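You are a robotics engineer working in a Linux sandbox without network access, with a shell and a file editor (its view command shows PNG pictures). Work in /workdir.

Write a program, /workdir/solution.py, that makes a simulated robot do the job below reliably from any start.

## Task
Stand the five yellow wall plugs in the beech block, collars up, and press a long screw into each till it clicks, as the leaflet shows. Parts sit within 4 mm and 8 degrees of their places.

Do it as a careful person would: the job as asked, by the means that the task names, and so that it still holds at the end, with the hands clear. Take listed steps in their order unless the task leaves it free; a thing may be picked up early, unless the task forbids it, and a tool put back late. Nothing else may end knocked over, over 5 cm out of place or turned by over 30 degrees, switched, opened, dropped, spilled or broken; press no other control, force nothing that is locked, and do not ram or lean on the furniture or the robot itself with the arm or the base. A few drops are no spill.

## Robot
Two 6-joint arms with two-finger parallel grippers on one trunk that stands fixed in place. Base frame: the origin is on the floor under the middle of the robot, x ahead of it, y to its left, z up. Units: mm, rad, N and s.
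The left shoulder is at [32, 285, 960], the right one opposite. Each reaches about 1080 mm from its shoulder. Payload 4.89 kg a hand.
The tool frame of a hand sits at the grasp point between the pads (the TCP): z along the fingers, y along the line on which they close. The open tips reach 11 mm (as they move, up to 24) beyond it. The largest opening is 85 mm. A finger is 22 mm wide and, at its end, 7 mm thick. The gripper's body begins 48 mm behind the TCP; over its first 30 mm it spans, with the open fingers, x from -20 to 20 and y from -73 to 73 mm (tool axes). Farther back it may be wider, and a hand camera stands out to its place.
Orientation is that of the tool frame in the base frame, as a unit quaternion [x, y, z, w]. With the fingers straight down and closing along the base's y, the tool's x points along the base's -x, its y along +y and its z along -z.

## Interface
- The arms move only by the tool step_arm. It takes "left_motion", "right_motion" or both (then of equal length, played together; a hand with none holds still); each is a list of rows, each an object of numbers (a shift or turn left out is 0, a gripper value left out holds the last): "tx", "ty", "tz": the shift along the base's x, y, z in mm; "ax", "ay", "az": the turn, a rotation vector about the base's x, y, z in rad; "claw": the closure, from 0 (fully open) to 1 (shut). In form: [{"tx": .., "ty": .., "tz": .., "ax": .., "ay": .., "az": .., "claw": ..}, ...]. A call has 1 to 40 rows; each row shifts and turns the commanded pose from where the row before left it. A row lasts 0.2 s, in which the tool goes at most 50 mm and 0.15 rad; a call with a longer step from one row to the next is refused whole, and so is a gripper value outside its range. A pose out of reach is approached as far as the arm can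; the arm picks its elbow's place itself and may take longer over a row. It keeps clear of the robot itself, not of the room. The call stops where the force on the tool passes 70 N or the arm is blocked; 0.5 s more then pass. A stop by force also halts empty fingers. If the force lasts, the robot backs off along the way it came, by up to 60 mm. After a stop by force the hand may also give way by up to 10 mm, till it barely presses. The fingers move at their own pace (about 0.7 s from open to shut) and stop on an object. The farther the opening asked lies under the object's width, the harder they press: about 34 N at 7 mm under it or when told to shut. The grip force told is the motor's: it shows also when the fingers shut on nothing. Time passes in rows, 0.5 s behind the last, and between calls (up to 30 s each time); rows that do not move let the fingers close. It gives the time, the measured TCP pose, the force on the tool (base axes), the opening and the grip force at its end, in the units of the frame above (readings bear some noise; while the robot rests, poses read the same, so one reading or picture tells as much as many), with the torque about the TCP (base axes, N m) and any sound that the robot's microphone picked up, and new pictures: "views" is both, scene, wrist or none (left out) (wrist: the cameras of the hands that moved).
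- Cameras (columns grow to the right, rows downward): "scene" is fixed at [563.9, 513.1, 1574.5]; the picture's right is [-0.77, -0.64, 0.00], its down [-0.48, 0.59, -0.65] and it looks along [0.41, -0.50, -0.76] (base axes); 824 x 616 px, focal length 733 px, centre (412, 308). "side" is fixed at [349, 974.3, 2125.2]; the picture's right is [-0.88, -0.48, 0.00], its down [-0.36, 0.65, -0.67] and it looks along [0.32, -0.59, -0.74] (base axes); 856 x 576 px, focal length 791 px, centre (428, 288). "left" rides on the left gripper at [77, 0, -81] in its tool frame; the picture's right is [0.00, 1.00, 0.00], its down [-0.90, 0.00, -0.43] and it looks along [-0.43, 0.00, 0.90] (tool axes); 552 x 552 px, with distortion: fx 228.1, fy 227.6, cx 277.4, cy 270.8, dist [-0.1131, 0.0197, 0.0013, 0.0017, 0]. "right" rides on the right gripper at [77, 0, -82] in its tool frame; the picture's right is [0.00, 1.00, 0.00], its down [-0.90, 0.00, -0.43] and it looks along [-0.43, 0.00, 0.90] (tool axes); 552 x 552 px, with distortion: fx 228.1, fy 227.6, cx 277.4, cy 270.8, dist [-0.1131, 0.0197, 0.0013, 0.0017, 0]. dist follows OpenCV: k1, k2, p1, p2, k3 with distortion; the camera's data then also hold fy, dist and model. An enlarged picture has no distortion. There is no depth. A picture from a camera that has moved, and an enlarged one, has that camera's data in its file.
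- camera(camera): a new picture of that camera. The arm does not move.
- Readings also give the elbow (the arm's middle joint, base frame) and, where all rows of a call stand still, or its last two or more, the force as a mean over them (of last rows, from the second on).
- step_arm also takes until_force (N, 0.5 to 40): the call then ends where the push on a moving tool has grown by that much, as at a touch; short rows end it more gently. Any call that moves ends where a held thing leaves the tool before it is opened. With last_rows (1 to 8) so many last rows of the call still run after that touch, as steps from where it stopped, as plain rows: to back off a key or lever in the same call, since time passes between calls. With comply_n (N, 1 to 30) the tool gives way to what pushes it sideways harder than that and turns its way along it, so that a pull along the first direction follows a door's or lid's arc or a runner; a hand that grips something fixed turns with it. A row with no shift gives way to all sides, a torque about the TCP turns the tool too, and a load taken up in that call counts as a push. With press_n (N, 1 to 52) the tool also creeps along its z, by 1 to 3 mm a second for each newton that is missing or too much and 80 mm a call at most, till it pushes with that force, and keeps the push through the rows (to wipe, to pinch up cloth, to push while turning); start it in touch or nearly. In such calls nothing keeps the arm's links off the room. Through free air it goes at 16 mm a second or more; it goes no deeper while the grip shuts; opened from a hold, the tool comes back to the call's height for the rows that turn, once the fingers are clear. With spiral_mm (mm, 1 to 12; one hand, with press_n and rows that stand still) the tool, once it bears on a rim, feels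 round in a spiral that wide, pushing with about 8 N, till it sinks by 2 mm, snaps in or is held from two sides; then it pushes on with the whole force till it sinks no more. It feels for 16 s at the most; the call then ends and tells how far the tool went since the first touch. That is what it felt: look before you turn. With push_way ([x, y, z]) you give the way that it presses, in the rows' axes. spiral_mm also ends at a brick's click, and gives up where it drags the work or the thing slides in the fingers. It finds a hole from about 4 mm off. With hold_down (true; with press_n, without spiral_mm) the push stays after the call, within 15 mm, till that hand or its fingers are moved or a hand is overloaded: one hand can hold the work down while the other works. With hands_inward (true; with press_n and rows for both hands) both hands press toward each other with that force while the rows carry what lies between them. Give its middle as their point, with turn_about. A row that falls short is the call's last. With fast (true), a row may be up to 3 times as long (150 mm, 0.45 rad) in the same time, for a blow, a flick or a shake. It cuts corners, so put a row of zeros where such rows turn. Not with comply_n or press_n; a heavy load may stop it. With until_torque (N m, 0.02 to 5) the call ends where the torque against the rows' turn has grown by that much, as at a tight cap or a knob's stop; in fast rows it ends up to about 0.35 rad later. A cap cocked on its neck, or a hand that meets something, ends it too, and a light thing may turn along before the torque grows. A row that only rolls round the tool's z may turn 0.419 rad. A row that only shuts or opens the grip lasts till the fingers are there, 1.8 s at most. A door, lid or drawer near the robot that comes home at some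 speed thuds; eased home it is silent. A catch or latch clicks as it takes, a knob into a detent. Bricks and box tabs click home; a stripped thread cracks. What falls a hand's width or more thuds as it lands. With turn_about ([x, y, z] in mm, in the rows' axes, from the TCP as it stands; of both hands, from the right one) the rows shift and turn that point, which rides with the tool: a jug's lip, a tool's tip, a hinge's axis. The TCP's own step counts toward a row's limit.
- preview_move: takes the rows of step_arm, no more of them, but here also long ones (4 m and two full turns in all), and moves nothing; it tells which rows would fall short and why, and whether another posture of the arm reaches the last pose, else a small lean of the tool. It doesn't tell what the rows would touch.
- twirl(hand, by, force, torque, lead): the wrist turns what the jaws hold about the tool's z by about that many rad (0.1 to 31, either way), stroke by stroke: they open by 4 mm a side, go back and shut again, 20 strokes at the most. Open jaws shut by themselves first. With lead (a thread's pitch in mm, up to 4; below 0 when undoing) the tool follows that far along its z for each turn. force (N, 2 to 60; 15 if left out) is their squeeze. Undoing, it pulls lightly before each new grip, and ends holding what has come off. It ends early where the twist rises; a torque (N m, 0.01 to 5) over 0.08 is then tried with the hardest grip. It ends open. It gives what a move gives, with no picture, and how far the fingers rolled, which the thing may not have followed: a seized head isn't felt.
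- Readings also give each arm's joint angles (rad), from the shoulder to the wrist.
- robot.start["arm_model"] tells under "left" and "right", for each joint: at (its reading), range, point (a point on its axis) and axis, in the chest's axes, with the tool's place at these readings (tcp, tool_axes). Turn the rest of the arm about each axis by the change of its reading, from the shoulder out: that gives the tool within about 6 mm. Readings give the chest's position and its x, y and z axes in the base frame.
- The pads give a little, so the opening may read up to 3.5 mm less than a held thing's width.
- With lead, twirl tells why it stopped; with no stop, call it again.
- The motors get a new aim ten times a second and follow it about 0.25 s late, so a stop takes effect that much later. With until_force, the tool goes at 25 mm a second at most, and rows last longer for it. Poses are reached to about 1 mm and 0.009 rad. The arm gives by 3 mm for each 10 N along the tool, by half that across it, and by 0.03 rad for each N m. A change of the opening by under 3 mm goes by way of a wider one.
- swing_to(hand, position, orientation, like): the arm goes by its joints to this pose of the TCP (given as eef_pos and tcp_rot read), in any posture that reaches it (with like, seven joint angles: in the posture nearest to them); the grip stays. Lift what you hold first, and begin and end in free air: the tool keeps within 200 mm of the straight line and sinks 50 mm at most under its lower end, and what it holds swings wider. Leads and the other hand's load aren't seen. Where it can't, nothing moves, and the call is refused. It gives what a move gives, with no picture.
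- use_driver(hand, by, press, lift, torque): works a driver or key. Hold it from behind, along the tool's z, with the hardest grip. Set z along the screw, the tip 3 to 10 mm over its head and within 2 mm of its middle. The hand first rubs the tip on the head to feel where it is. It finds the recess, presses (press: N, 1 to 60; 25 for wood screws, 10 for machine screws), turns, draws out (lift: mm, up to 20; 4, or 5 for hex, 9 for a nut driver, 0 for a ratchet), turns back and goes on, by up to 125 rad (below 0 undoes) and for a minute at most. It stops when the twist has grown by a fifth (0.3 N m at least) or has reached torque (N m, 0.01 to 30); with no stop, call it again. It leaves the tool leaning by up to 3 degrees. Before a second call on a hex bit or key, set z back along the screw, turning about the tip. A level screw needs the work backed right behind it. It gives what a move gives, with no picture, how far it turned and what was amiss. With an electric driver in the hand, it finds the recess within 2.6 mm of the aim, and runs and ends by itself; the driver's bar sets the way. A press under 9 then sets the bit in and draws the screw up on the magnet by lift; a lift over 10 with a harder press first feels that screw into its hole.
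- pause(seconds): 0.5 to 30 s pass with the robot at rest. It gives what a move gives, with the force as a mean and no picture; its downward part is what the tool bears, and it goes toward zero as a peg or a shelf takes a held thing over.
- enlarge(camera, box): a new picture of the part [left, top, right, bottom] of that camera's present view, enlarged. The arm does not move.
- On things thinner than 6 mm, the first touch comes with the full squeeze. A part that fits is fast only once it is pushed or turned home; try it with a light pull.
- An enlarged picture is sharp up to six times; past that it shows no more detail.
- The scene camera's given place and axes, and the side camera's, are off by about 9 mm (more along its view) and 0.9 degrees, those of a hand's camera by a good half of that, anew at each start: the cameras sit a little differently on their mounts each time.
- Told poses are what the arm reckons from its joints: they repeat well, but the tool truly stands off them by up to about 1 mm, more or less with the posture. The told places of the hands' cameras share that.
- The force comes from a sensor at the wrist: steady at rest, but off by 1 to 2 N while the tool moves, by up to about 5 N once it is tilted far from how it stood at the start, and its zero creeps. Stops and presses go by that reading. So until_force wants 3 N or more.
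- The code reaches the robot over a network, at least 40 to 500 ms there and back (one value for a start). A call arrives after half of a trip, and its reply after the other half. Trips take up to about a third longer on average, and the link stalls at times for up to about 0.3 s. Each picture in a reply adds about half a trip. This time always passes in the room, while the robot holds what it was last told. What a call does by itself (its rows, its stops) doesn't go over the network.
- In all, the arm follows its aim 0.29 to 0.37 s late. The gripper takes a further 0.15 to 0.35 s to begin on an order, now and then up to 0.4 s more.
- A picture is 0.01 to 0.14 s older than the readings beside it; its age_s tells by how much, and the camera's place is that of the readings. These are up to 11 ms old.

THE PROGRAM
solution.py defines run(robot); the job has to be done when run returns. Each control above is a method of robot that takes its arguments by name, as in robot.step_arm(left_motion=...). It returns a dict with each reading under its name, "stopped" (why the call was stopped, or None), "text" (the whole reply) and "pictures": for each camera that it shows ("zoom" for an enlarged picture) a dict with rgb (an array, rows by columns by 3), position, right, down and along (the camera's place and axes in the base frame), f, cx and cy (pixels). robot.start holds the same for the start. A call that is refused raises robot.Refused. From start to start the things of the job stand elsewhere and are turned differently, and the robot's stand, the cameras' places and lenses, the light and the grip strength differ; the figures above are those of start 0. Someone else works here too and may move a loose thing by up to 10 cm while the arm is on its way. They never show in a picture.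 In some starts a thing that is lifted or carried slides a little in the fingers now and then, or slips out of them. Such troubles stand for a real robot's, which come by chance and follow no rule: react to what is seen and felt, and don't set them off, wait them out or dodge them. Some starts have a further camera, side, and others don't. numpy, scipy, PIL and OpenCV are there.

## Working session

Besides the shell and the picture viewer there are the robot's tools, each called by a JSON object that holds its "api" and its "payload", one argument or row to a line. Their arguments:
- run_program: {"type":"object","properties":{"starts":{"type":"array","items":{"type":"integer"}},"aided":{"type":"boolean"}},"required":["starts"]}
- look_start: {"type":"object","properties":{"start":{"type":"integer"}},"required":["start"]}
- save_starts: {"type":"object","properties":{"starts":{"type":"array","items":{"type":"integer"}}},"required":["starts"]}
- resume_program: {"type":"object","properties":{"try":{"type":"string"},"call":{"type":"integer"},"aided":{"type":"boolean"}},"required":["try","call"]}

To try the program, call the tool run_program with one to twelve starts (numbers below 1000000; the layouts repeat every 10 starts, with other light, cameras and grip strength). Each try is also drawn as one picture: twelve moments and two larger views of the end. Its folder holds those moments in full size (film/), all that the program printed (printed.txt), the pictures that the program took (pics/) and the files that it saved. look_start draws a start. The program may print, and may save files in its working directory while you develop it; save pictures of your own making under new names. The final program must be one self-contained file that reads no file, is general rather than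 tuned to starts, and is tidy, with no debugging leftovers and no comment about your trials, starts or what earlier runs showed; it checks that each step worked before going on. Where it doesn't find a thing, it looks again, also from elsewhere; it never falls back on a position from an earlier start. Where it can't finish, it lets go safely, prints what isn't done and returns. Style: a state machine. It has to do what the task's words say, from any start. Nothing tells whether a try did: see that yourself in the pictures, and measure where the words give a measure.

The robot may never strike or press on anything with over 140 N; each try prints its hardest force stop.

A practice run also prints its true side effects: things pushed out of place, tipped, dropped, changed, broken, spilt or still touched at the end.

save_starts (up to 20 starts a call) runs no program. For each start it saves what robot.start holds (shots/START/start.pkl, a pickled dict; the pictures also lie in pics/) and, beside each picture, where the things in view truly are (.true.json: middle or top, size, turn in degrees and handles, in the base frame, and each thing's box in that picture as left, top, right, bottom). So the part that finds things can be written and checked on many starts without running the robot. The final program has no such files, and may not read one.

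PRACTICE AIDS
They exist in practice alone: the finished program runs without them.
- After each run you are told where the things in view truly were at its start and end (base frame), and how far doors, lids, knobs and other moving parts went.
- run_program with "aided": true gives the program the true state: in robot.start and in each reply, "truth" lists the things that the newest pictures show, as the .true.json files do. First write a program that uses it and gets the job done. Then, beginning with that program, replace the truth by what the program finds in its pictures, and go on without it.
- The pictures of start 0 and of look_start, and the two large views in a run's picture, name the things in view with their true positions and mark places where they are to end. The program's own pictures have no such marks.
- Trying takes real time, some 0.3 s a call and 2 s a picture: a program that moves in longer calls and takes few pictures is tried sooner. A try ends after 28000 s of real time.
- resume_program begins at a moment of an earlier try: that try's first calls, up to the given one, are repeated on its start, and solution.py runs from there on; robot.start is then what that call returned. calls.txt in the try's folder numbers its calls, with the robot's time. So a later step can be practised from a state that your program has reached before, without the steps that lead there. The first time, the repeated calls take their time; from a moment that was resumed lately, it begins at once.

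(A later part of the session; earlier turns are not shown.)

View /workdir/pics/a.png

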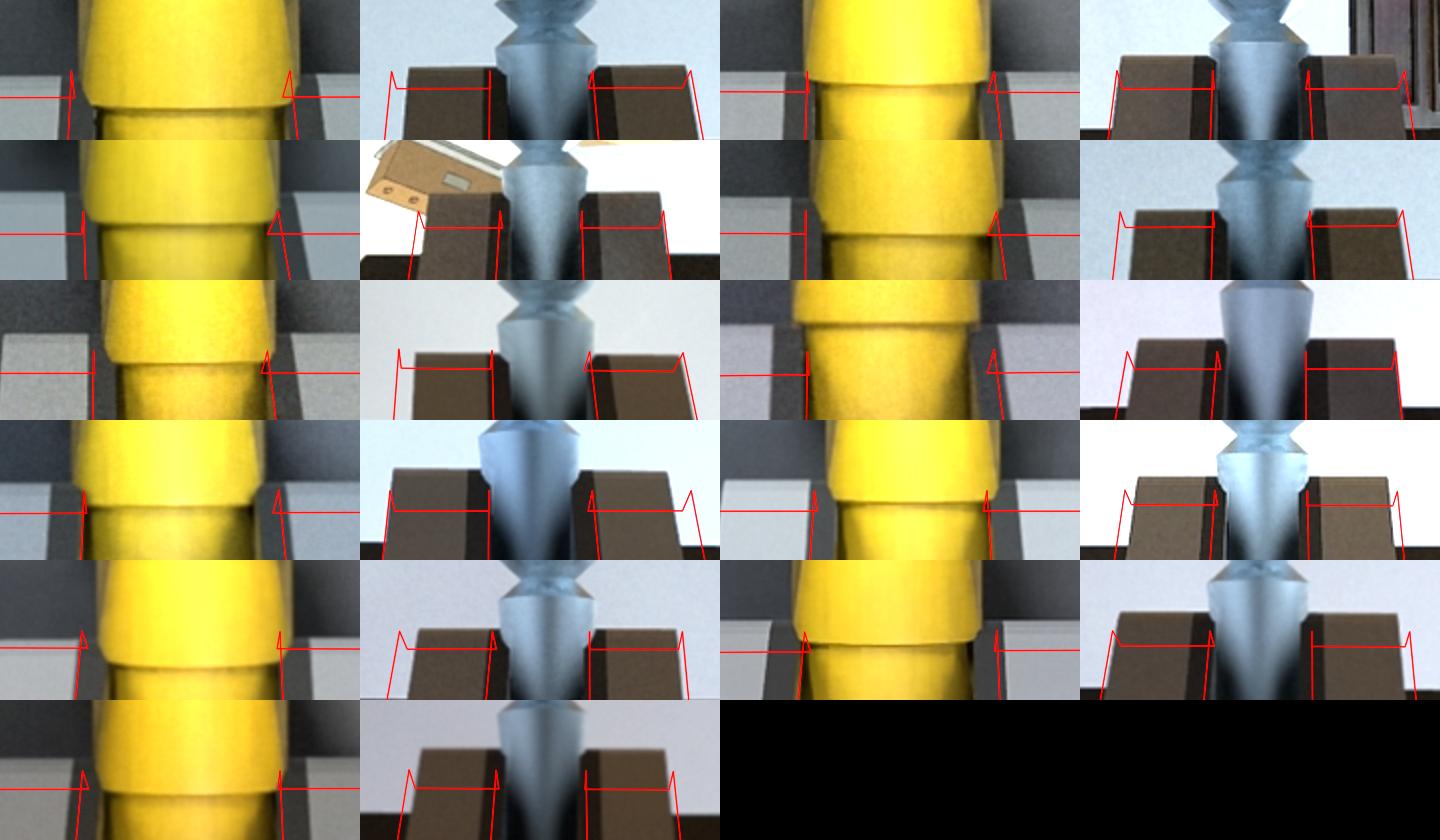

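```bash
cd /workdir && ls -la . src dev && cat src/10_base.py
```

```text
.:
total 68
drwxr-xr-x  8 agent agent  4096 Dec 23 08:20 .
drwxr-xr-x 22 root  root   4096 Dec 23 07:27 ..
drwxr-xr-x  2 agent agent  4096 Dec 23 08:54 dev
drwxr-xr-x  2 agent agent  4096 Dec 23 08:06 pics
drwxr-xr-x 17 agent agent  4096 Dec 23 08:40 runs
drwxr-xr-x 22 agent agent  4096 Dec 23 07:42 shots
-rw-r--r--  1 agent agent 25761 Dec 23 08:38 solution.py
drwxr-xr-x  2 agent agent  4096 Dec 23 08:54 src
drwxr-xr-x  3 agent agent  4096 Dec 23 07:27 start0
-rw-r--r--  1 agent agent   882 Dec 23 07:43 summ.py

dev:
total 76
drwxr-xr-x 2 agent agent 4096 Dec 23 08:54 .
drwxr-xr-x 8 agent agent 4096 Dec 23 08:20 ..
-rw-r--r-- 1 agent agent 9277 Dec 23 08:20 aided1.py
-rw-r--r-- 1 agent agent 1520 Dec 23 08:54 c1.py
-rw-r--r-- 1 agent agent 1884 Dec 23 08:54 ds.py
-rw-r--r-- 1 agent agent 1163 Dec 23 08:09 e1.py
-rw-r--r-- 1 agent agent 1806 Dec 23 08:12 e2.py
-rw-r--r-- 1 agent agent  649 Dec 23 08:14 e3.py
-rw-r--r-- 1 agent agent 3594 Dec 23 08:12 exlib.py
-rw-r--r-- 1 agent agent 2078 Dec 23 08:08 kin.py
-rw-r--r-- 1 agent agent 1716 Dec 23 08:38 log.py
-rwxr-xr-x 1 agent agent   74 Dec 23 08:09 mk.sh
-rw-r--r-- 1 agent agent  514 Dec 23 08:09 mont.py
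-rw-r--r-- 1 agent agent 1029 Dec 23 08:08 reach.py
-rw-r--r-- 1 agent agent  579 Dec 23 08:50 tr.py
-rw-r--r-- 1 agent agent  409 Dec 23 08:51 v1.py
-rw-r--r-- 1 agent agent 1020 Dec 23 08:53 v2.py

src:
total 36
drwxr-xr-x 2 agent agent 4096 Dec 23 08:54 .
drwxr-xr-x 8 agent agent 4096 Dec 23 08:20 ..
-rw-r--r-- 1 agent agent 6488 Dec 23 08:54 10_base.py
-rw-r--r-- 1 agent agent 2543 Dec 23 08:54 20_view.py
-rw-r--r-- 1 agent agent 6358 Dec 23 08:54 25_find.py
-rw-r--r-- 1 agent agent 6953 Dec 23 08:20 30_hand.py
"""Stand five wall plugs in the beech block and press a screw into each until it clicks."""
import itertools
from dataclasses import dataclass

import cv2
import numpy as np
from scipy import ndimage
from scipy.optimize import least_squares
from scipy.spatial.transform import Rotation

UP = np.array([0.0, 0.0, 1.0])

# Sizes of the gripper, mm.
FINGER_TIP = 24.0
FINGER_HALF_WIDTH = 11.0
FULL_OPENING = 85.0

# Sizes of the things, mm; heights are over the table.
BLOCK_TOP = 58.0
HOLE_PITCH = 50.0
BORE_RADIUS = 5.4
CHAMFER = 2.1
COLLAR_TOP = 96.0
SEATED_HEAD = 160.0
TRAY_FLOOR = 4.0
SADDLE_AXIS = 19.0
STAND_TOP = 36.0
STANDING_HEAD = 99.0


def unit(v):
    v = np.asarray(v, float)
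    return v / np.linalg.norm(v)


def across(v, axis):
    """The part of v that is square to a unit axis."""
    return v - axis * (v @ axis)


def heading(angle):
    return np.array([np.cos(angle), np.sin(angle), 0.0])


def turn(rotvec):
    return Rotation.from_rotvec(rotvec).as_matrix()


def rotvec(R):
    return Rotation.from_matrix(R).as_rotvec()


def signed_angle(a, b, axis):
    return np.arctan2(np.cross(a, b) @ axis, a @ b)


def frame(z, x):
    """The rotation with this z axis whose x axis lies nearest to x."""
    z = unit(z)
    x = unit(across(np.asarray(x, float), z))
    return np.c_[x, np.cross(z, x), z]


@dataclass
class Pose:
    p: np.ndarray
    R: np.ndarray

    def shifted(self, by):
        return Pose(self.p + by, self.R)

    def backed(self, distance):
        return self.shifted(-distance * self.R[:, 2])

    def to_world(self, points):
        return np.asarray(points) @ self.R.T + self.p

    def to_local(self, points):
        return (np.asarray(points) - self.p) @ self.R

    def times(self, other):
        return Pose(self.to_world(other.p), self.R @ other.R)


class Kinematics:
    """Forward and inverse kinematics of one arm, in the posture that it starts in."""

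    def __init__(self, model, chest):
        joints = [i for i, (low, high) in enumerate(model["range"]) if high > low]
        self.q0 = np.array(model["at"])[joints]
        self.limits = np.array(model["range"])[joints]
        self.points = P = np.array(model["point"])[joints] + chest
        self.axes = A = np.array([unit(model["axis"][i]) for i in joints])
        tool = np.array(model["tool_axes"])
        self.home = Pose(np.array(model["tcp"]) + chest, frame(tool[2], tool[0]))
        wrist = P[4] + A[4] * ((P[5] - P[4]) @ A[4])
        self.tool_length = np.linalg.norm(self.home.p - wrist)
        self.wrist_length = np.linalg.norm(wrist - P[4])
        self.side_offset = (wrist - P[0]) @ A[1]
        self.upper = np.linalg.norm(across(P[2] - P[1], A[1]))
        self.fore = np.linalg.norm(across(P[3] - P[2], A[1]))
        z = self.home.R[:, 2]
        self.signs = np.sign([A[0] @ UP, 1, A[2] @ A[1], A[3] @ A[1], A[4] @ np.cross(z, A[1]), A[5] @ z])
        self.zero = self._angles(self.home)

    def _angles(self, pose):
        z = pose.R[:, 2]
        wrist = pose.p - self.tool_length * z - self.points[0]
        radius = np.hypot(wrist[0], wrist[1])
        if radius <= abs(self.side_offset):
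            return None
        pan = np.arctan2(wrist[1], wrist[0]) - np.arcsin(self.side_offset / radius)
        ahead, side = heading(pan), heading(pan + np.pi / 2)
        link = unit(np.cross(z, side))
        end = wrist - self.wrist_length * link
        x, h = end @ ahead, end[2]
        c = (x * x + h * h - self.upper ** 2 - self.fore ** 2) / (2 * self.upper * self.fore)
        if abs(c) > 1:
            return None
        elbow = np.arccos(c)
        lift = -np.arctan2(h, x) - np.arctan2(self.fore * np.sin(elbow), self.upper + self.fore * c)
        pitch = -np.arctan2(link[2], link @ ahead) - lift - elbow
        return np.array([pan, lift, elbow, pitch, signed_angle(side, z, link), signed_angle(link, -pose.R[:, 0], z)])

    def inverse(self, pose):
        angles = self._angles(pose)
        if angles is None:
            return None
        middle = self.limits.mean(axis=1)
        return middle + (self.q0 + self.signs * (angles - self.zero) - middle + np.pi) % (2 * np.pi) - np.pi

    def forward(self, q):
        """The tool's pose and a point on each joint."""
        R, t, joints = np.eye(3), np.zeros(3), []
        for point, step in zip(self.points, turn(self.axes * (q - self.q0)[:, None])):
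            joints.append(R @ point + t)
            t = t + R @ (point - step @ point)
            R = R @ step
        return Pose(R @ self.home.p + t, R @ self.home.R), np.array(joints)

    def comfortable(self, pose):
        """The joint angles for a pose, or None near a limit, full stretch or the wrist's singularity."""
        q = self.inverse(pose)
        if q is None or np.min(q - self.limits[:, 0]) < 0.12 or np.min(self.limits[:, 1] - q) < 0.12:
            return None
        return q if q[2] > 0.26 and np.sin(q[4]) > 0.35 else None


def finger_spheres(opening):
    """Spheres (x, y, z, radius) round the two fingertips, in the tool frame."""
    return np.array([(x, side * (opening / 2 + 6.5), z, 6.5)
                     for side in (-1, 1) for x in (-5, 5) for z in (17.5, 8, -2, -11)])


def body_spheres(opening):
    """Spheres round the linkage, the gripper's body, the wrist and the camera, in the tool frame."""
    half = opening / 2
    linkage = [(x, side * y, z, r) for side in (-1, 1) for x in (-8, 8) for y, z, r in (
        (half + 8, -22, 11), (min(half + 24, 62), -28, 10), (min(half + 34, 62), -46, 12),
        (min(half + 46, 62), -68, 12), (14, -45, 12))]
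    body = [(0, -20, -70, 23), (0, 20, -70, 23), (0, 0, -105, 42), (0, 0, -145, 42), (0, 0, -185, 44),
            (0, 0, -242, 60), (86, 0, -97, 21), (58, 0, -108, 10), (-47, 0, -97, 30)]
    return np.array(linkage + body, float)


@dataclass
class Box:
    """An obstacle."""
    pose: Pose
    half: np.ndarray

    @staticmethod
    def upright(middle, yaw, length, width, bottom, top):
        centre = np.array([middle[0], middle[1], (bottom + top) / 2])
        return Box(Pose(centre, frame(UP, heading(yaw))), np.array([length, width, top - bottom]) / 2)

    def gap(self, spheres):
        outside = np.abs(self.pose.to_local(spheres[:, :3])) - self.half
        distance = np.linalg.norm(np.maximum(outside, 0), axis=1) + np.minimum(outside.max(axis=1), 0)
        return np.min(distance - spheres[:, 3])


def placed(pose, spheres):
    return np.c_[pose.to_world(spheres[:, :3]), spheres[:, 3]]
```

```bash
cd /workdir && cat src/20_view.py src/25_find.py src/30_hand.py
```

```text
class View:
    """A picture with its camera's pose (columns of R: right, down, along)."""

    def __init__(self, picture, correction):
        self.rgb = picture["rgb"]
        self.focal = np.array([picture["f"], picture.get("fy", picture["f"])])
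        self.centre = np.array([picture["cx"], picture["cy"]])
        self.lens = np.asarray(picture["dist"], float) if "dist" in picture else None
        self.size = np.array(self.rgb.shape[1::-1])
        self.told = Pose(np.asarray(picture["position"], float), frame(picture["along"], picture["right"]))
        self.pose = self.told.times(correction)

    def project(self, points):
        local = self.pose.to_local(points)
        xy = local[..., :2] / np.maximum(local[..., 2:], 1e-3)
        if self.lens is not None:
            k1, k2, p1, p2 = self.lens[:4]
            xy = np.clip(xy, -2.5, 2.5)
            x, y = xy[..., 0], xy[..., 1]
            r2 = x * x + y * y
            gain = 1 + k1 * r2 + k2 * r2 * r2
            xy = np.stack([x * gain + 2 * p1 * x * y + p2 * (r2 + 2 * x * x),
                           y * gain + p1 * (r2 + 2 * y * y) + 2 * p2 * x * y], axis=-1)
        return xy * self.focal + self.centre

    def sample(self, image, points):
        """The image's values at a two-dimensional array of points, and which of them are in view."""
        pixels = (self.project(points) - 0.5).astype(np.float32)
        inside = np.all((pixels >= 0) & (pixels <= self.size - 1), axis=-1)
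        return cv2.remap(image, pixels, None, cv2.INTER_LINEAR, borderMode=cv2.BORDER_REPLICATE), inside

    def at_height(self, point, z):
        """Where the ray through a point meets the level z."""
        ray = point - self.pose.p
        return self.pose.p + ray * (z - self.pose.p[2]) / ray[2]


class Plan:
    """A view resampled onto a level plane, as if seen from straight above."""

    def __init__(self, view, middle, radius, step):
        self.view, self.step = view, step
        count = int(radius / step)
        self.corner = middle - step * np.array([count, count, 0])
        rows, cols = np.mgrid[:2 * count + 1, :2 * count + 1]
        image = view.rgb.astype(np.float32)
        pixel = np.linalg.norm(middle - view.pose.p) / view.focal[0]
        if step > 1.2 * pixel:
            image = cv2.GaussianBlur(image, (0, 0), 0.4 * step / pixel)
        self.rgb, self.inside = view.sample(image, self.point(rows, cols))

    def point(self, row, col):
        return self.corner + self.step * np.stack([row, col, np.zeros_like(row)], axis=-1)


def brightness(rgb):
    return np.log(rgb.mean(axis=-1) + 4)


def yellowness(rgb):
    """About 0.55 on a plug, in light or shade, and under 0.2 on everything round it."""
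    r, g, b = np.moveaxis(rgb, -1, 0)
    return np.minimum(2 * g - r - b, r - b) / (g + 15)


def coolness(rgb):
    """About -0.2 on wood and about zero or more on steel."""
    r, _, b = np.moveaxis(rgb, -1, 0)
    return (b - r) / (b + r + 20)


def ring_mean(image, step, inner, outer, sectors=1):
    """For each pixel, the image's mean over the sectors of a ring round it."""
    count = int(outer / step) + 1
    rows, cols = np.mgrid[-count:count + 1, -count:count + 1] * step
    radius = np.hypot(rows, cols)
    ring = np.clip((outer - radius) / step + 0.5, 0, 1) * np.clip((radius - inner) / step + 0.5 + (inner == 0), 0, 1)
    sector = (np.arctan2(rows, cols) / (2 * np.pi) % 1 * sectors).astype(int)
    kernels = [(ring * (sector == k)).astype(np.float32) for k in range(sectors)]
    means = [cv2.filter2D(image, -1, k / k.sum(), borderType=cv2.BORDER_REPLICATE) for k in kernels]
    return means[0] if sectors == 1 else np.array(means)


def peaks(plan, score, least, apart):
    """The local maxima of a score over a plan, best first, as (score, point)."""
    score = np.where(ndimage.minimum_filter(plan.inside, int(12 / plan.step)), score, -np.inf)
    found = (score == ndimage.maximum_filter(score, int(2 * apart / plan.step) + 1)) & (score > least)
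    result = []
    for row, col in np.argwhere(found):
        patch = score[max(row - 1, 0):row + 2, max(col - 1, 0):col + 2]
        nudge = np.zeros(2)
        if patch.shape == (3, 3) and np.all(np.isfinite(patch)):
            low, high = np.array([patch[0, 1], patch[1, 0]]), np.array([patch[2, 1], patch[1, 2]])
            nudge = (high - low) / (2 * (2 * patch[1, 1] - low - high) + 1e-9)
        result.append((score[row, col], plan.point(row + nudge[0], col + nudge[1])))
    return sorted(result, key=lambda item: -item[0])


def sight_run(view, point):
    """How far the line of sight to a point runs along the level for each mm that it sinks."""
    ray = point - view.pose.p
    return across(ray, UP) / -ray[2]


def centre_hole(view, guess):
    """The middle of a hole's rim, from the dark part of its bore that shows; None if there is none."""
    plan = Plan(view, guess, 12, 0.2)
    grey = cv2.GaussianBlur(plan.rgb.mean(axis=-1), (0, 0), 1.0)
    offsets = plan.point(*np.indices(grey.shape)) - guess
    radius = np.linalg.norm(offsets, axis=-1)
    dark, wood = np.percentile(grey[radius < 3], 70), np.median(grey[(radius > 9) & (radius < 12)])
    labels, _ = ndimage.label(grey < dark + 0.33 * (wood - dark))
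    core = np.bincount(labels[radius < 3], minlength=2)
    blob = ndimage.binary_fill_holes(labels == 1 + np.argmax(core[1:]))
    bore = np.linalg.norm(offsets + CHAMFER * sight_run(view, guess), axis=-1) < BORE_RADIUS
    expected = bore & (radius < BORE_RADIUS + CHAMFER)
    if dark > 0.7 * wood or not 0.55 < blob.sum() / max(expected.sum(), 1) < 1.6 or not plan.inside[blob].all():
        return None
    return guess + offsets[blob].mean(axis=0) - offsets[expected].mean(axis=0)


def find_holes(view, middle, radius):
    """Empty holes at the level of middle."""
    plan = Plan(view, middle, radius, 1.0)
    light = brightness(plan.rgb)
    score = ring_mean(light, 1.0, 8, 11, 6).min(axis=0) - ring_mean(light, 1.0, 0, 3.5)
    wooden = ring_mean(coolness(plan.rgb), 1.0, 8, 11) < -0.04
    holes = [centre_hole(view, point) for _, point in peaks(plan, score * wooden, 0.3, 10)[:20]]
    return [hole for hole in holes if hole is not None]


def best_row(points, least, slack):
    """The five evenly spaced places that the most points fit, with the points by place; or None."""
    best = None
    for a, b in itertools.combinations(points, 2):
        for apart in range(1, 5):
            step = (b - a) / apart
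            if abs(np.linalg.norm(step) / HOLE_PITCH - 1) > slack:
                continue
            for first in range(5 - apart):
                places = a + step * (np.arange(5) - first)[:, None]
                gaps = np.linalg.norm(places[:, None] - np.array(points), axis=-1)
                matched = {k: points[gaps[k].argmin()] for k in range(5) if gaps[k].min() < 3.5}
                score = len(matched) - 0.05 * np.sum(gaps.min(axis=1)[list(matched)])
                if len(matched) >= least and (best is None or score > best[0]):
                    best = score, places, matched
    return best and best[1:]


@dataclass
class Block:
    """The beech block: the middle of its top and the direction of its row of holes."""
    middle: np.ndarray
    yaw: float

    @property
    def holes(self):
        return self.middle + HOLE_PITCH * np.arange(-2, 3)[:, None] * heading(self.yaw)

    @property
    def table(self):
        return self.middle[2] - BLOCK_TOP

    def outline(self, margin=25):
        along, side = heading(self.yaw) * (2 * HOLE_PITCH + margin), heading(self.yaw + np.pi / 2) * margin
        return [self.middle + a * along + b * side for a in (-1, 1) for b in (-1, 1)]


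def calibrate(sightings, block):
    """Fits a hand camera's mounting error and the block to views of the holes.

    Each sighting is a view with the points that it showed, by hole number. Gives the correction,
    the block and how far the worst view disagrees, in mm."""
    rays = [(view.told, list(seen), view.pose.to_local(np.array(list(seen.values())))) for view, seen in sightings]

    def unpack(x):
        return Pose(x[:3], turn(x[3:6] / 100)), Block(block.middle + x[6:9], block.yaw + x[9] / 100)

    def misfits(x):
        correction, fitted = unpack(x)
        result = []
        for told, numbers, ray in rays:
            local = told.times(correction).to_local(fitted.holes[numbers])
            result.append(local[:, :2] - ray[:, :2] * local[:, 2:] / ray[:, 2:])
        return result

    def residuals(x):
        terms = [x[:3] / 6, x[3:6] / 0.8]
        for misfit in misfits(x):
            common = misfit.mean(axis=0)
            terms += [common / 0.4, (misfit - common).ravel() / 0.15]
        return np.concatenate(terms)

    x = least_squares(residuals, np.zeros(10), loss="soft_l1", f_scale=2.0).x
    return *unpack(x), max(np.linalg.norm(misfit, axis=1).mean() for misfit in misfits(x))


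class Hand:
    """One arm with its gripper and camera."""

    def __init__(self, robot, name):
        self.robot, self.name = robot, name
        self.reading = robot.start
        self.arm = Kinematics(robot.start["arm_model"][name], np.array(robot.start["chest position"]))
        picture = robot.start["pictures"][name]
        told = told_pose(picture)
        self.wide = View(picture, told)
        self.mount = Pose(self.pose.to_local(told.p), self.pose.R.T @ told.R)
        self.load = np.zeros((0, 4))
        self.sounds = []

    @property
    def pose(self):
        return Pose(np.array(self.reading[self.name + "_eef_pos"], float),
                    Rotation.from_quat(self.reading[self.name + "_tcp_rot"]).as_matrix())

    @property
    def force(self):
        return np.array(self.reading[self.name + "_wrist_force"], float)

    @property
    def opening(self):
        return self.reading[self.name + "_grip_width"]

    def step(self, rows, **options):
        """Plays rows; tells whether they all ran."""
        for first in range(0, len(rows), 40):
            self.reading = self.robot.step_arm(**{self.name + "_motion": rows[first:first + 40]}, **options)
            if self.reading.get("heard"):
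                self.sounds.append(str(self.reading["heard"]))
            if self.reading["stopped"]:
                return False
        return True

    def follow(self, poses, opening=None, **options):
        rows, last = [], self.pose
        for pose in poses:
            shift, spin = pose.p - last.p, rotvec(pose.R @ last.R.T)
            parts = int(max(np.linalg.norm(shift) / 48, np.linalg.norm(spin) / 0.145)) + 1
            row = dict(zip(("tx", "ty", "tz", "ax", "ay", "az"), (np.r_[shift, spin] / parts).tolist()))
            if opening is not None:
                row["claw"] = float(1 - opening / FULL_OPENING)
            rows += [dict(row) for _ in range(parts)]
            last = pose
        return self.step(rows, **options)

    def line(self, *goals, pace=20.0, opening=None, **options):
        """Goes straight from goal to goal, pace mm a row."""
        poses, start = [], self.pose
        for goal in goals:
            shift, spin = goal.p - start.p, rotvec(goal.R @ start.R.T)
            count = int(max(np.linalg.norm(shift) / pace, np.linalg.norm(spin) / 0.08)) + 1
            poses += [Pose(start.p + shift * t, turn(spin * t) @ start.R) for t in np.arange(1, count + 1) / count]
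            start = goal
        return self.follow(poses, opening, **options)

    def lowest(self, pose):
        """The height of the lowest point of the hand and its load."""
        spheres = placed(pose, np.vstack([finger_spheres(30), body_spheres(30), self.load]))
        return np.min(spheres[:, 2] - spheres[:, 3])

    def travel(self, goal, floor, opening=None):
        """Swings the joints to a pose, keeping the hand and its load above a level."""
        start = self.pose
        q0, q1 = self.arm.inverse(start), self.arm.inverse(goal)
        if q0 is None or q1 is None:
            return self.line(goal, pace=30, opening=opening)
        coarse = [self.arm.forward(q)[0] for q in np.linspace(q0, q1, 9)]
        length = sum(max(np.linalg.norm(b.p - a.p) / 32, np.linalg.norm(rotvec(b.R @ a.R.T)) / 0.1)
                     for a, b in zip(coarse, coarse[1:]))
        count = int(length) + 2
        low0, low1 = min(self.lowest(start), floor), min(self.lowest(goal), floor)
        poses = []
        for t in np.arange(1, count + 1) / count:
            t -= 0.4 * np.sin(2 * np.pi * t) / (2 * np.pi)
            pose = self.arm.forward(q0 + (q1 - q0) * t)[0]
            pose = pose.shifted((1 - t) * (start.p - coarse[0].p) + t * (goal.p - coarse[-1].p))
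            poses.append(pose.shifted(UP * max(0.0, low0 + (low1 - low0) * t - self.lowest(pose))))
        return self.follow(poses[:-1] + [goal], opening)

    def set_opening(self, opening):
        self.step([{"claw": float(1 - opening / FULL_OPENING)}])

    def camera_pose(self, tool):
        return Pose(tool.to_world(self.mount.p), tool.R @ self.mount.R)

    def look(self, points):
        """An enlarged picture that just holds these points."""
        tool = self.pose
        self.wide.pose = self.camera_pose(tool)
        pixels = np.clip(self.wide.project(points), 0, self.wide.size)
        low, high = pixels.min(axis=0), pixels.max(axis=0)
        half = np.clip(np.max(high - low) / 2 + 3, 46, self.wide.size.min() / 2)
        middle = np.clip((low + high) / 2, half, self.wide.size - half)
        box = [int(v) for v in np.r_[middle - half, middle + half]]
        picture = self.robot.enlarge(camera=self.name, box=box)["pictures"]["zoom"]
        return View(picture, self.camera_pose(tool), tool)

    def look_around(self, middle, radius):
        return self.look([middle + radius * heading(a) for a in np.arange(8) * np.pi / 4])

    def viewpoint(self, target, distance, azimuth, lean, aside=0.25):
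        """The tool pose from which the camera sees a target at this angle aside from the fingers.

        The line of sight leans from straight down toward the azimuth; the fingers lie beyond it."""
        ahead = heading(azimuth)
        sight = np.sin(lean) * ahead - np.cos(lean) * UP
        down = np.cos(lean + aside) * ahead + np.sin(lean + aside) * UP
        along = np.sin(lean + aside) * ahead - np.cos(lean + aside) * UP
        R = np.c_[np.cross(down, along), down, along] @ self.mount.R.T
        return Pose(target - distance * sight - R @ self.mount.p, R)

    def bearing(self, point):
        """The direction in which the arm points when it works at a point."""
        offset = point - self.arm.points[0]
        return np.arctan2(offset[1], offset[0]) - np.arcsin(self.arm.side_offset / np.hypot(*offset[:2]))

    def clearance(self, pose, opening, obstacles, table):
        """The least gap from the hand and the wrist to the obstacles; far below zero if out of reach."""
        q = self.arm.comfortable(pose)
        if q is None:
            return -1e3
        joints = self.arm.forward(q)[1]
        wrist = [(*joints[4], 58), (*joints[3], 58), (*(0.75 * joints[3] + 0.25 * joints[2]), 50)]
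        body = np.vstack([placed(pose, body_spheres(opening)), wrist])
        everything = np.vstack([body, placed(pose, finger_spheres(opening))])
        return min([np.min(body[:, 2] - body[:, 3]) - table] + [box.gap(everything) for box in obstacles])


def grip_pose(point, axis, approach, slant, depth):
    """The tool pose that grips a rod with the camera on the side of the rod's tip.

    The middle of the fingers' end comes to lie depth beyond a point on the rod, along the approach;
    the fingers make the angle slant with the rod's axis, which points to its tip."""
    approach = unit(across(approach, axis))
    z = np.cos(slant) * axis + np.sin(slant) * approach
    return Pose(point + depth * approach - FINGER_TIP * z, frame(z, axis))
```

```bash
cd /workdir && cat dev/aided1.py dev/log.py dev/ds.py dev/c1.py
```

```text
def run(robot):
    L, R = Hand(robot, 'left'), Hand(robot, 'right')
    T = 740.0
    rad = np.radians
    def things(name): return [t for t in robot.truth if t['name'] == name]
    def park(h):
        s = 1 if h is L else -1
        h.travel(Pose(np.array([520, s * 520, 1080.]), frame(-UP, [-1, 0, 0])), 950)
    known = {}
    def block():
        b = things('beech plug block')
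        if b:
            new = (np.array(b[0]['centre'][:2] + [T + 58]), rad(b[0]['yaw']))
            if 'b' in known and np.linalg.norm(new[0] - known['b'][0]) > 2: print('BLOCK MOVED', robot.tag, known['b'], new)
            known['b'] = new
        c, y = known['b']
        return c, y, [c + heading(y) * 50 * i for i in range(-2, 3)]
    def obstacles(skip=None):
        c, y, holes = block()
        o = [Box.upright(c, y, 250, 50, T, T + 58)]
        for nm in ('yellow wall plug', 'long frame screw'):
            for t in things(nm):
                if t['tilt'] < 20 and (skip is None or np.linalg.norm(np.array(t['centre'][:2]) - skip[:2]) > 10) and t['foot_top_z'][0] < 810:
                    o.append(Box.upright(t['centre'], 0, 14, 14, *t['foot_top_z']))
        return o
    def nearest(nm, p):
        ts = things(nm)
        return min(ts, key=lambda t: np.linalg.norm(np.array(t['centre']) - p)) if ts else None
    def inhand(h, nm, local, what):
        exp = h.pose.to_world(local); t = nearest(nm, exp)
        d = np.array(t['centre']) - exp if t else None
        print('  inhand', what, 'w', h.opening, h.reading[h.name + '_grasp_force'], 'd', d, t and (t['tilt'], t['yaw']), 'SLID' if t is None or np.linalg.norm(d) > 2.5 else '')
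        return d
    def calib(h):
        for az, lean, dist in ((0, 0.1, 300), (-1.1, 0.2, 260), (1.1, 0.2, 260), (0, 0.6, 250), (0, -0.35, 260)):
            c, y, holes = block()
            for extra in np.arange(0, 0.8, 0.05):
                pose = h.viewpoint(c, dist, h.bearing(c) + az * (1 - extra), lean + extra)
                if h.arm.comfortable(pose) is not None: break
            robot.tag = 'calib'
            h.travel(pose, 870); h.look([x + d for x in holes for d in (heading(y) * 25, -heading(y) * 25, heading(y + 1.57) * 30, -heading(y + 1.57) * 30)])
    def survey(h, ys):
        for y in ys:
            c = np.array([880, y, T + 30])
            robot.tag = 'survey'
            h.travel(h.viewpoint(c, 400, 0, 0.25), 900); h.look_around(c, 250)
    def plan_upright(h, point, slant, depth, opening, obs, hover):
        best = None
        for az in np.arange(-1.2, 1.21, 0.1):
            pose = grip_pose(point, -UP, heading(h.bearing(point) + az), slant, depth)
            gap = min(h.clearance(p, opening, obs, T) for p in (pose, pose.shifted(UP * 25), pose.backed(35), pose.shifted(UP * hover)))
            score = min(gap, 20) - 6 * az * az
            if best is None or score > best[0]: best = (score, gap, az, pose)
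        print('  plan gap %.1f az %.1f' % best[1:3])
        return best[3]
    park(R); survey(R, [-200]); calib(R); park(R)
    survey(L, [60, 320]); calib(L)
    survey(L, [300])
    plugs = sorted(things('yellow wall plug'), key=lambda t: t['centre'][0])
    for i, t in enumerate(plugs):
        for rep in range(2):
            c = np.array(t['centre'], float); ax = heading(rad(t['yaw'] + 90))
            found = None
            for phi in rad(np.arange(0, 40, 2)):
                slant = rad(60 if phi < rad(20) else 65)
                e = np.sin(phi) * np.cross(ax, UP) - np.cos(phi) * UP
                d = (15 - 2 - 16 * np.sin(phi)) / np.cos(phi); depth = min(d - 11 * np.cos(slant), 7)
                pose = grip_pose(c + ax, ax, e, slant, depth)
                if min(L.clearance(p, 19, [], T) for p in (pose, pose.shifted(UP * 40), pose.backed(110))) > 0: found = pose; break
            print('plug', i, c, 'phi', np.degrees(phi), 'depth', depth)
            robot.tag = 'plug_pre'
            L.travel(pose.backed(110), 855, opening=19); L.look_around(c, 60)
            t2 = nearest('yellow wall plug', c)
            if np.linalg.norm(np.array(t2['centre']) - c) < 3: break
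            print('PLUG MOVED', t, t2); t = t2
        L.line(pose.backed(20)); L.line(pose, pace=4, until_force=5)
        L.set_opening(0)
        local = L.pose.to_local(c); tip = L.pose.to_local(c + ax * 40)
        zoom = lambda h: h.look(h.pose.to_world([tip + [0, 15, 0], tip - [0, 15, 0], tip + (tip - local) * 0.3, [0, 0, 15]]))
        robot.tag = 'plug_gripped'; zoom(L); inhand(L, 'yellow wall plug', local, 'gripped')
        L.load = np.array([[*tip, 5]])
        L.line(pose.shifted(UP * 40), pose.backed(110), pace=12)
        robot.tag = 'plug_lifted'; zoom(L); inhand(L, 'yellow wall plug', local, 'lifted')
        if L.opening < 4: print('LOST'); L.load = np.zeros((0, 4)); robot.camera(camera='scene'); print(things('yellow wall plug')); continue
        for rep in range(2):
            cb, y, holes = block()
            if i == 0 and rep == 0: order = sorted(range(5), key=lambda k: -np.linalg.norm(holes[k] - L.arm.points[0]))
            hole = holes[order[i]]
            pose = plan_upright(L, hole + UP * 13, slant, depth, 20, obstacles(), 80)
            robot.tag = 'plug_hover'
            L.travel(pose.shifted(UP * 80), 850); L.look_around(hole, 70); block()
            if np.linalg.norm(block()[0] - cb) < 2: break
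        robot.tag = 'plug_held'; zoom(L); d = inhand(L, 'yellow wall plug', local, 'hover')
        if L.opening < 4: print('LOST'); L.load = np.zeros((0, 4)); robot.camera(camera='scene'); print(things('yellow wall plug')); continue
        L.line(pose.shifted(UP * 34))
        robot.tag = 'plug_low'; zoom(L); d = inhand(L, 'yellow wall plug', local, 'low')
        L.line(pose, pace=3, until_force=6); print('  F', L.force, L.pose.p - pose.p)
        L.set_opening(20); L.load = np.zeros((0, 4))
        L.line(pose.backed(35), pose.backed(35).shifted(UP * 60))
        robot.tag = 'plug_done'; L.look_around(hole + UP * 20, 50); t = nearest('yellow wall plug', hole); print('  done', t['centre'], t['tilt'], hole)
    cb, y, holes = block()
    robot.tag = 'plugs_top'; L.travel(L.viewpoint(cb, 300, L.bearing(cb), 0.3), 900); L.look_around(cb, 150)
    park(L); survey(R, [-200])
    screws = sorted(things('long frame screw'), key=lambda t: t['centre'][1])
    order = sorted(range(5), key=lambda k: -np.linalg.norm(holes[k] - R.arm.points[0]))
    slant, depth = rad(55), 8
    for i, t in enumerate(screws):
        for rep in range(2):
            c = np.array(t['centre'], float); head = c + UP * 46.5
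            obs = obstacles(c) + [Box.upright(s['centre'], 0, 14, 14, T, T + 99) for s in screws[i + 1:]]
            print('screw', i, c)
            pose = plan_upright(R, head - UP * 36, slant, depth, 20, obs, 125)
            robot.tag = 'screw_pre'
            R.travel(pose.shifted(UP * 125), 915, opening=20); R.look([head + heading(a) * 55 - UP * z for a in range(6) for z in (0, 60)])
            t2 = nearest('long frame screw', c)
            if np.linalg.norm(np.array(t2['centre']) - c) < 3: break
            print('SCREW MOVED', t, t2); t = t2
        R.line(pose.backed(35).shifted(UP * 60), pose.backed(35), pace=25)
        robot.tag = 'screw_near'; R.look([head + UP * 5, head - UP * 75])
        R.line(pose, pace=5, until_force=5)
        R.set_opening(0)
        local = R.pose.to_local(c); tip = R.pose.to_local(c - UP * 46.5)
        R.line(pose.shifted(UP * 36), pace=6); R.line(pose.shifted(UP * 175))
        R.load = np.array([[*tip, 4]])
        robot.tag = 'screw_lifted'; zoom(R); inhand(R, 'long frame screw', local, 'lifted')
        if R.opening < 3: print('LOST'); R.load = np.zeros((0, 4)); robot.camera(camera='scene'); print(things('long frame screw')); continue
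        for rep in range(2):
            cb, y, holes = block(); mouth = holes[order[i]] + UP * 38
            obs = obstacles(mouth) + [Box.upright(holes[k], 0, 14, 14, T, T + 160) for k in order[:i]]
            pose = plan_upright(R, mouth + UP * (64 - 36), slant, depth, 20, obs, 105)
            robot.tag = 'screw_hover'
            R.travel(pose.shifted(UP * 105), 912); R.look_around(mouth, 70); block()
            if np.linalg.norm(block()[0] - cb) < 2: break
        robot.tag = 'screw_held'; zoom(R); inhand(R, 'long frame screw', local, 'hover')
        if R.opening < 3: print('LOST'); R.load = np.zeros((0, 4)); robot.camera(camera='scene'); print(things('long frame screw')); continue
        R.line(pose.shifted(UP * 38))
        robot.tag = 'screw_low'; zoom(R); inhand(R, 'long frame screw', local, 'low')
        R.line(pose.shifted(UP * 18), pace=3, until_force=8); print('  F', R.force, R.pose.p - pose.p)
        R.line(pose.shifted(-UP * 8), pace=3, until_force=22); print('  F', R.force, R.pose.p - pose.p)
        R.set_opening(20); R.load = np.zeros((0, 4))
        R.line(pose.backed(35), pose.backed(35).shifted(UP * 80))
        robot.tag = 'screw_done'; R.look([mouth + heading(a) * 40 + UP * z for a in range(6) for z in (-38, 65)]); t = nearest('long frame screw', mouth); print('  done', t['centre'], t['tilt'], mouth)
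    cb, y, holes = block()
    robot.tag = 'final'; R.travel(R.viewpoint(cb, 330, R.bearing(cb), 0.6), 920); R.look_around(cb + UP * 50, 150)
    park(R)


# ---- dev logger ----
import pickle as _pk
np.set_printoptions(precision=1, suppress=True, linewidth=200)
import builtins as _bi
_out = []
def print(*a): _out.append(' '.join(str(x) for x in a))
class _Rec:
    def __init__(s, robot):
        s._r = robot; s.start = robot.start; s.Refused = robot.Refused; s.log = []; s.tag = ''; s.truth = robot.start.get('truth'); s.n = 0
        s.last = {k: v for k, v in robot.start.items() if k.startswith(('left', 'right', 'time'))}
    def __getattr__(s, name):
        f = getattr(s._r, name)
        def g(**kw):
            r = f(**kw); s.n += 1
            s.last.update({k: v for k, v in r.items() if k.startswith(('left_', 'right_', 'time'))})
            if r.get('pictures') and 'truth' in r: s.truth = r['truth']
            e = dict(n=s.n, name=name, tag=s.tag, cam=kw.get('camera'), read=dict(s.last), heard=r.get('heard'), stopped=r.get('stopped'), truth=r.get('truth') if r.get('pictures') else None,
                     pics={k: {a: b for a, b in p.items() if a != 'rgb'} for k, p in (r.get('pictures') or {}).items()})
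            s.log.append(e)
            if r.get('heard') or r.get('stopped'): print('   [%d t=%s %s] heard=%s stop=%s' % (s.n, r.get('time_s'), s.tag, r.get('heard'), (r.get('stopped') or '')[:110]))
            return r
        return g
_run = run
def run(robot):
    rec = _Rec(robot)
    try: _run(rec)
    finally:
        open('out.txt', 'w').write('\n'.join(_out) + '\n')
        st = {k: v for k, v in robot.start.items() if k != 'pictures'}
        st['pictures'] = {k: {a: b for a, b in p.items() if a != 'rgb'} for k, p in robot.start['pictures'].items()}
        _pk.dump(dict(start=st, log=rec.log), open('log.pkl', 'wb'))
import pickle,glob,os,sys,numpy as np,cv2
from PIL import Image
src=''.join(open(f).read() for f in sorted(glob.glob('/workdir/src/*.py')))
exec(compile(src,'src','exec'),globals())
np.set_printoptions(precision=2,suppress=True,linewidth=200)
RUNS=['/workdir/runs/006_start4']+sorted(glob.glob('/workdir/runs/007_*'),key=lambda s:int(s.split('start')[1]))
class Run:
        s.path=path; d=pickle.load(open(path+'/log.pkl','rb')); s.start=d['start']; s.log=d['log']
        z=sorted(glob.glob(path+'/pics/*_zoom.png'),key=lambda f:int(os.path.basename(f).split('_')[0])); s.shots=[e for e in s.log if 'zoom' in e['pics']]
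        for e,f in zip(s.shots,z[len(z)-len(s.shots):]): e['file']=f
        s.name=path.split('start')[1]; s.corr={h:Pose(np.zeros(3),np.eye(3)) for h in('left','right')}
        if os.path.exists(path+'/corr.pkl'): s.corr={h:Pose(*v) for h,v in pickle.load(open(path+'/corr.pkl','rb')).items()}
    def tool(s,e,h): return Pose(np.array(e['read'][h+'_eef_pos'],float),Rotation.from_quat(e['read'][h+'_tcp_rot']).as_matrix())
    def view(s,e):
        h=e['cam']; v=View(dict(e['pics']['zoom'],rgb=np.array(Image.open(e['file']).convert('RGB'))),s.corr[h]); v.tool=s.tool(e,h); return v
    def get(s,*tags,cam=None): return [e for e in s.shots if e['tag'] in tags and cam in(None,e['cam'])]
def true(e,name): return [t for t in e['truth'] if name in t['name']]
def mont(ims,out,c,w=None):
    ims=[np.dstack([i]*3) if i.ndim==2 else i for i in ims]
    if w: ims=[cv2.resize(i,(w,int(i.shape[0]*w/i.shape[1])),interpolation=cv2.INTER_AREA) for i in ims]
    h=max(i.shape[0] for i in ims); w=max(i.shape[1] for i in ims)
    W=np.zeros((h*((len(ims)+c-1)//c),w*c,3),np.uint8)
    for k,i in enumerate(ims): W[(k//c)*h:(k//c)*h+i.shape[0],(k%c)*w:(k%c)*w+i.shape[1]]=np.clip(i,0,255)
    Image.fromarray(W).save('/workdir/pics/'+out)
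from ds import *
import time
ims=[]
for p in RUNS:
    if os.path.exists(p+'/corr.pkl'): os.remove(p+'/corr.pkl')
    r=Run(p); out={}
    for h in('left','right'):
        es=r.get('calib',cam=h); b=true(es[0],'block')[0]; B=Block(np.array(b['centre'][:2]+[798.]),np.radians(b['yaw']))
        S=[]; t0=time.process_time(); n=[]
        for e in es:
            v=r.view(e); hs=find_holes(v,B.middle,140); row=best_row(hs,3,0.08); n.append((len(hs),len(row[1]) if row else 0))
            if row: S.append((v,{int(np.argmin(np.linalg.norm(B.holes-q,axis=1))):q for q in row[1].values()}))
        c,F,worst=calibrate(S,B); out[h]=(c.p,c.R)
        print(r.name,h,n,'corr',c.p,np.degrees(rotvec(c.R)),'blk',F.middle-B.middle,'%.2f worst %.2f t%.1f'%(np.degrees(F.yaw-B.yaw),worst,time.process_time()-t0))
    pickle.dump(out,open(p+'/corr.pkl','wb'))
    r=Run(p)
    for tag,h in(('plug_gripped','left'),('screw_lifted','right')):
        e=r.get(tag)[0]; v=r.view(e); im=cv2.resize(v.rgb,None,fx=2,fy=2); w=e['read'][h+'_grip_width']/2
        for s in(-1,1):
            px=v.project(v.tool.to_world([[11,s*w,0],[11,s*w,20],[7,s*w,24],[7,s*(w+6.5),24],[11,s*(w+6.5),20],[11,s*(w+6.5),0]]))*2
            cv2.polylines(im,[np.round(px*16).astype(np.int32)],False,(255,0,0),1,cv2.LINE_AA,4)
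        c=(v.project(v.tool.to_world([11,0,20]))*2).astype(int); im=cv2.copyMakeBorder(im,200,200,200,200,0); c+=200
        ims.append(np.clip(im[c[1]-70:c[1]+70,c[0]-180:c[0]+180].astype(float)*1.6,0,255))
mont(ims,'a.png',4)
```

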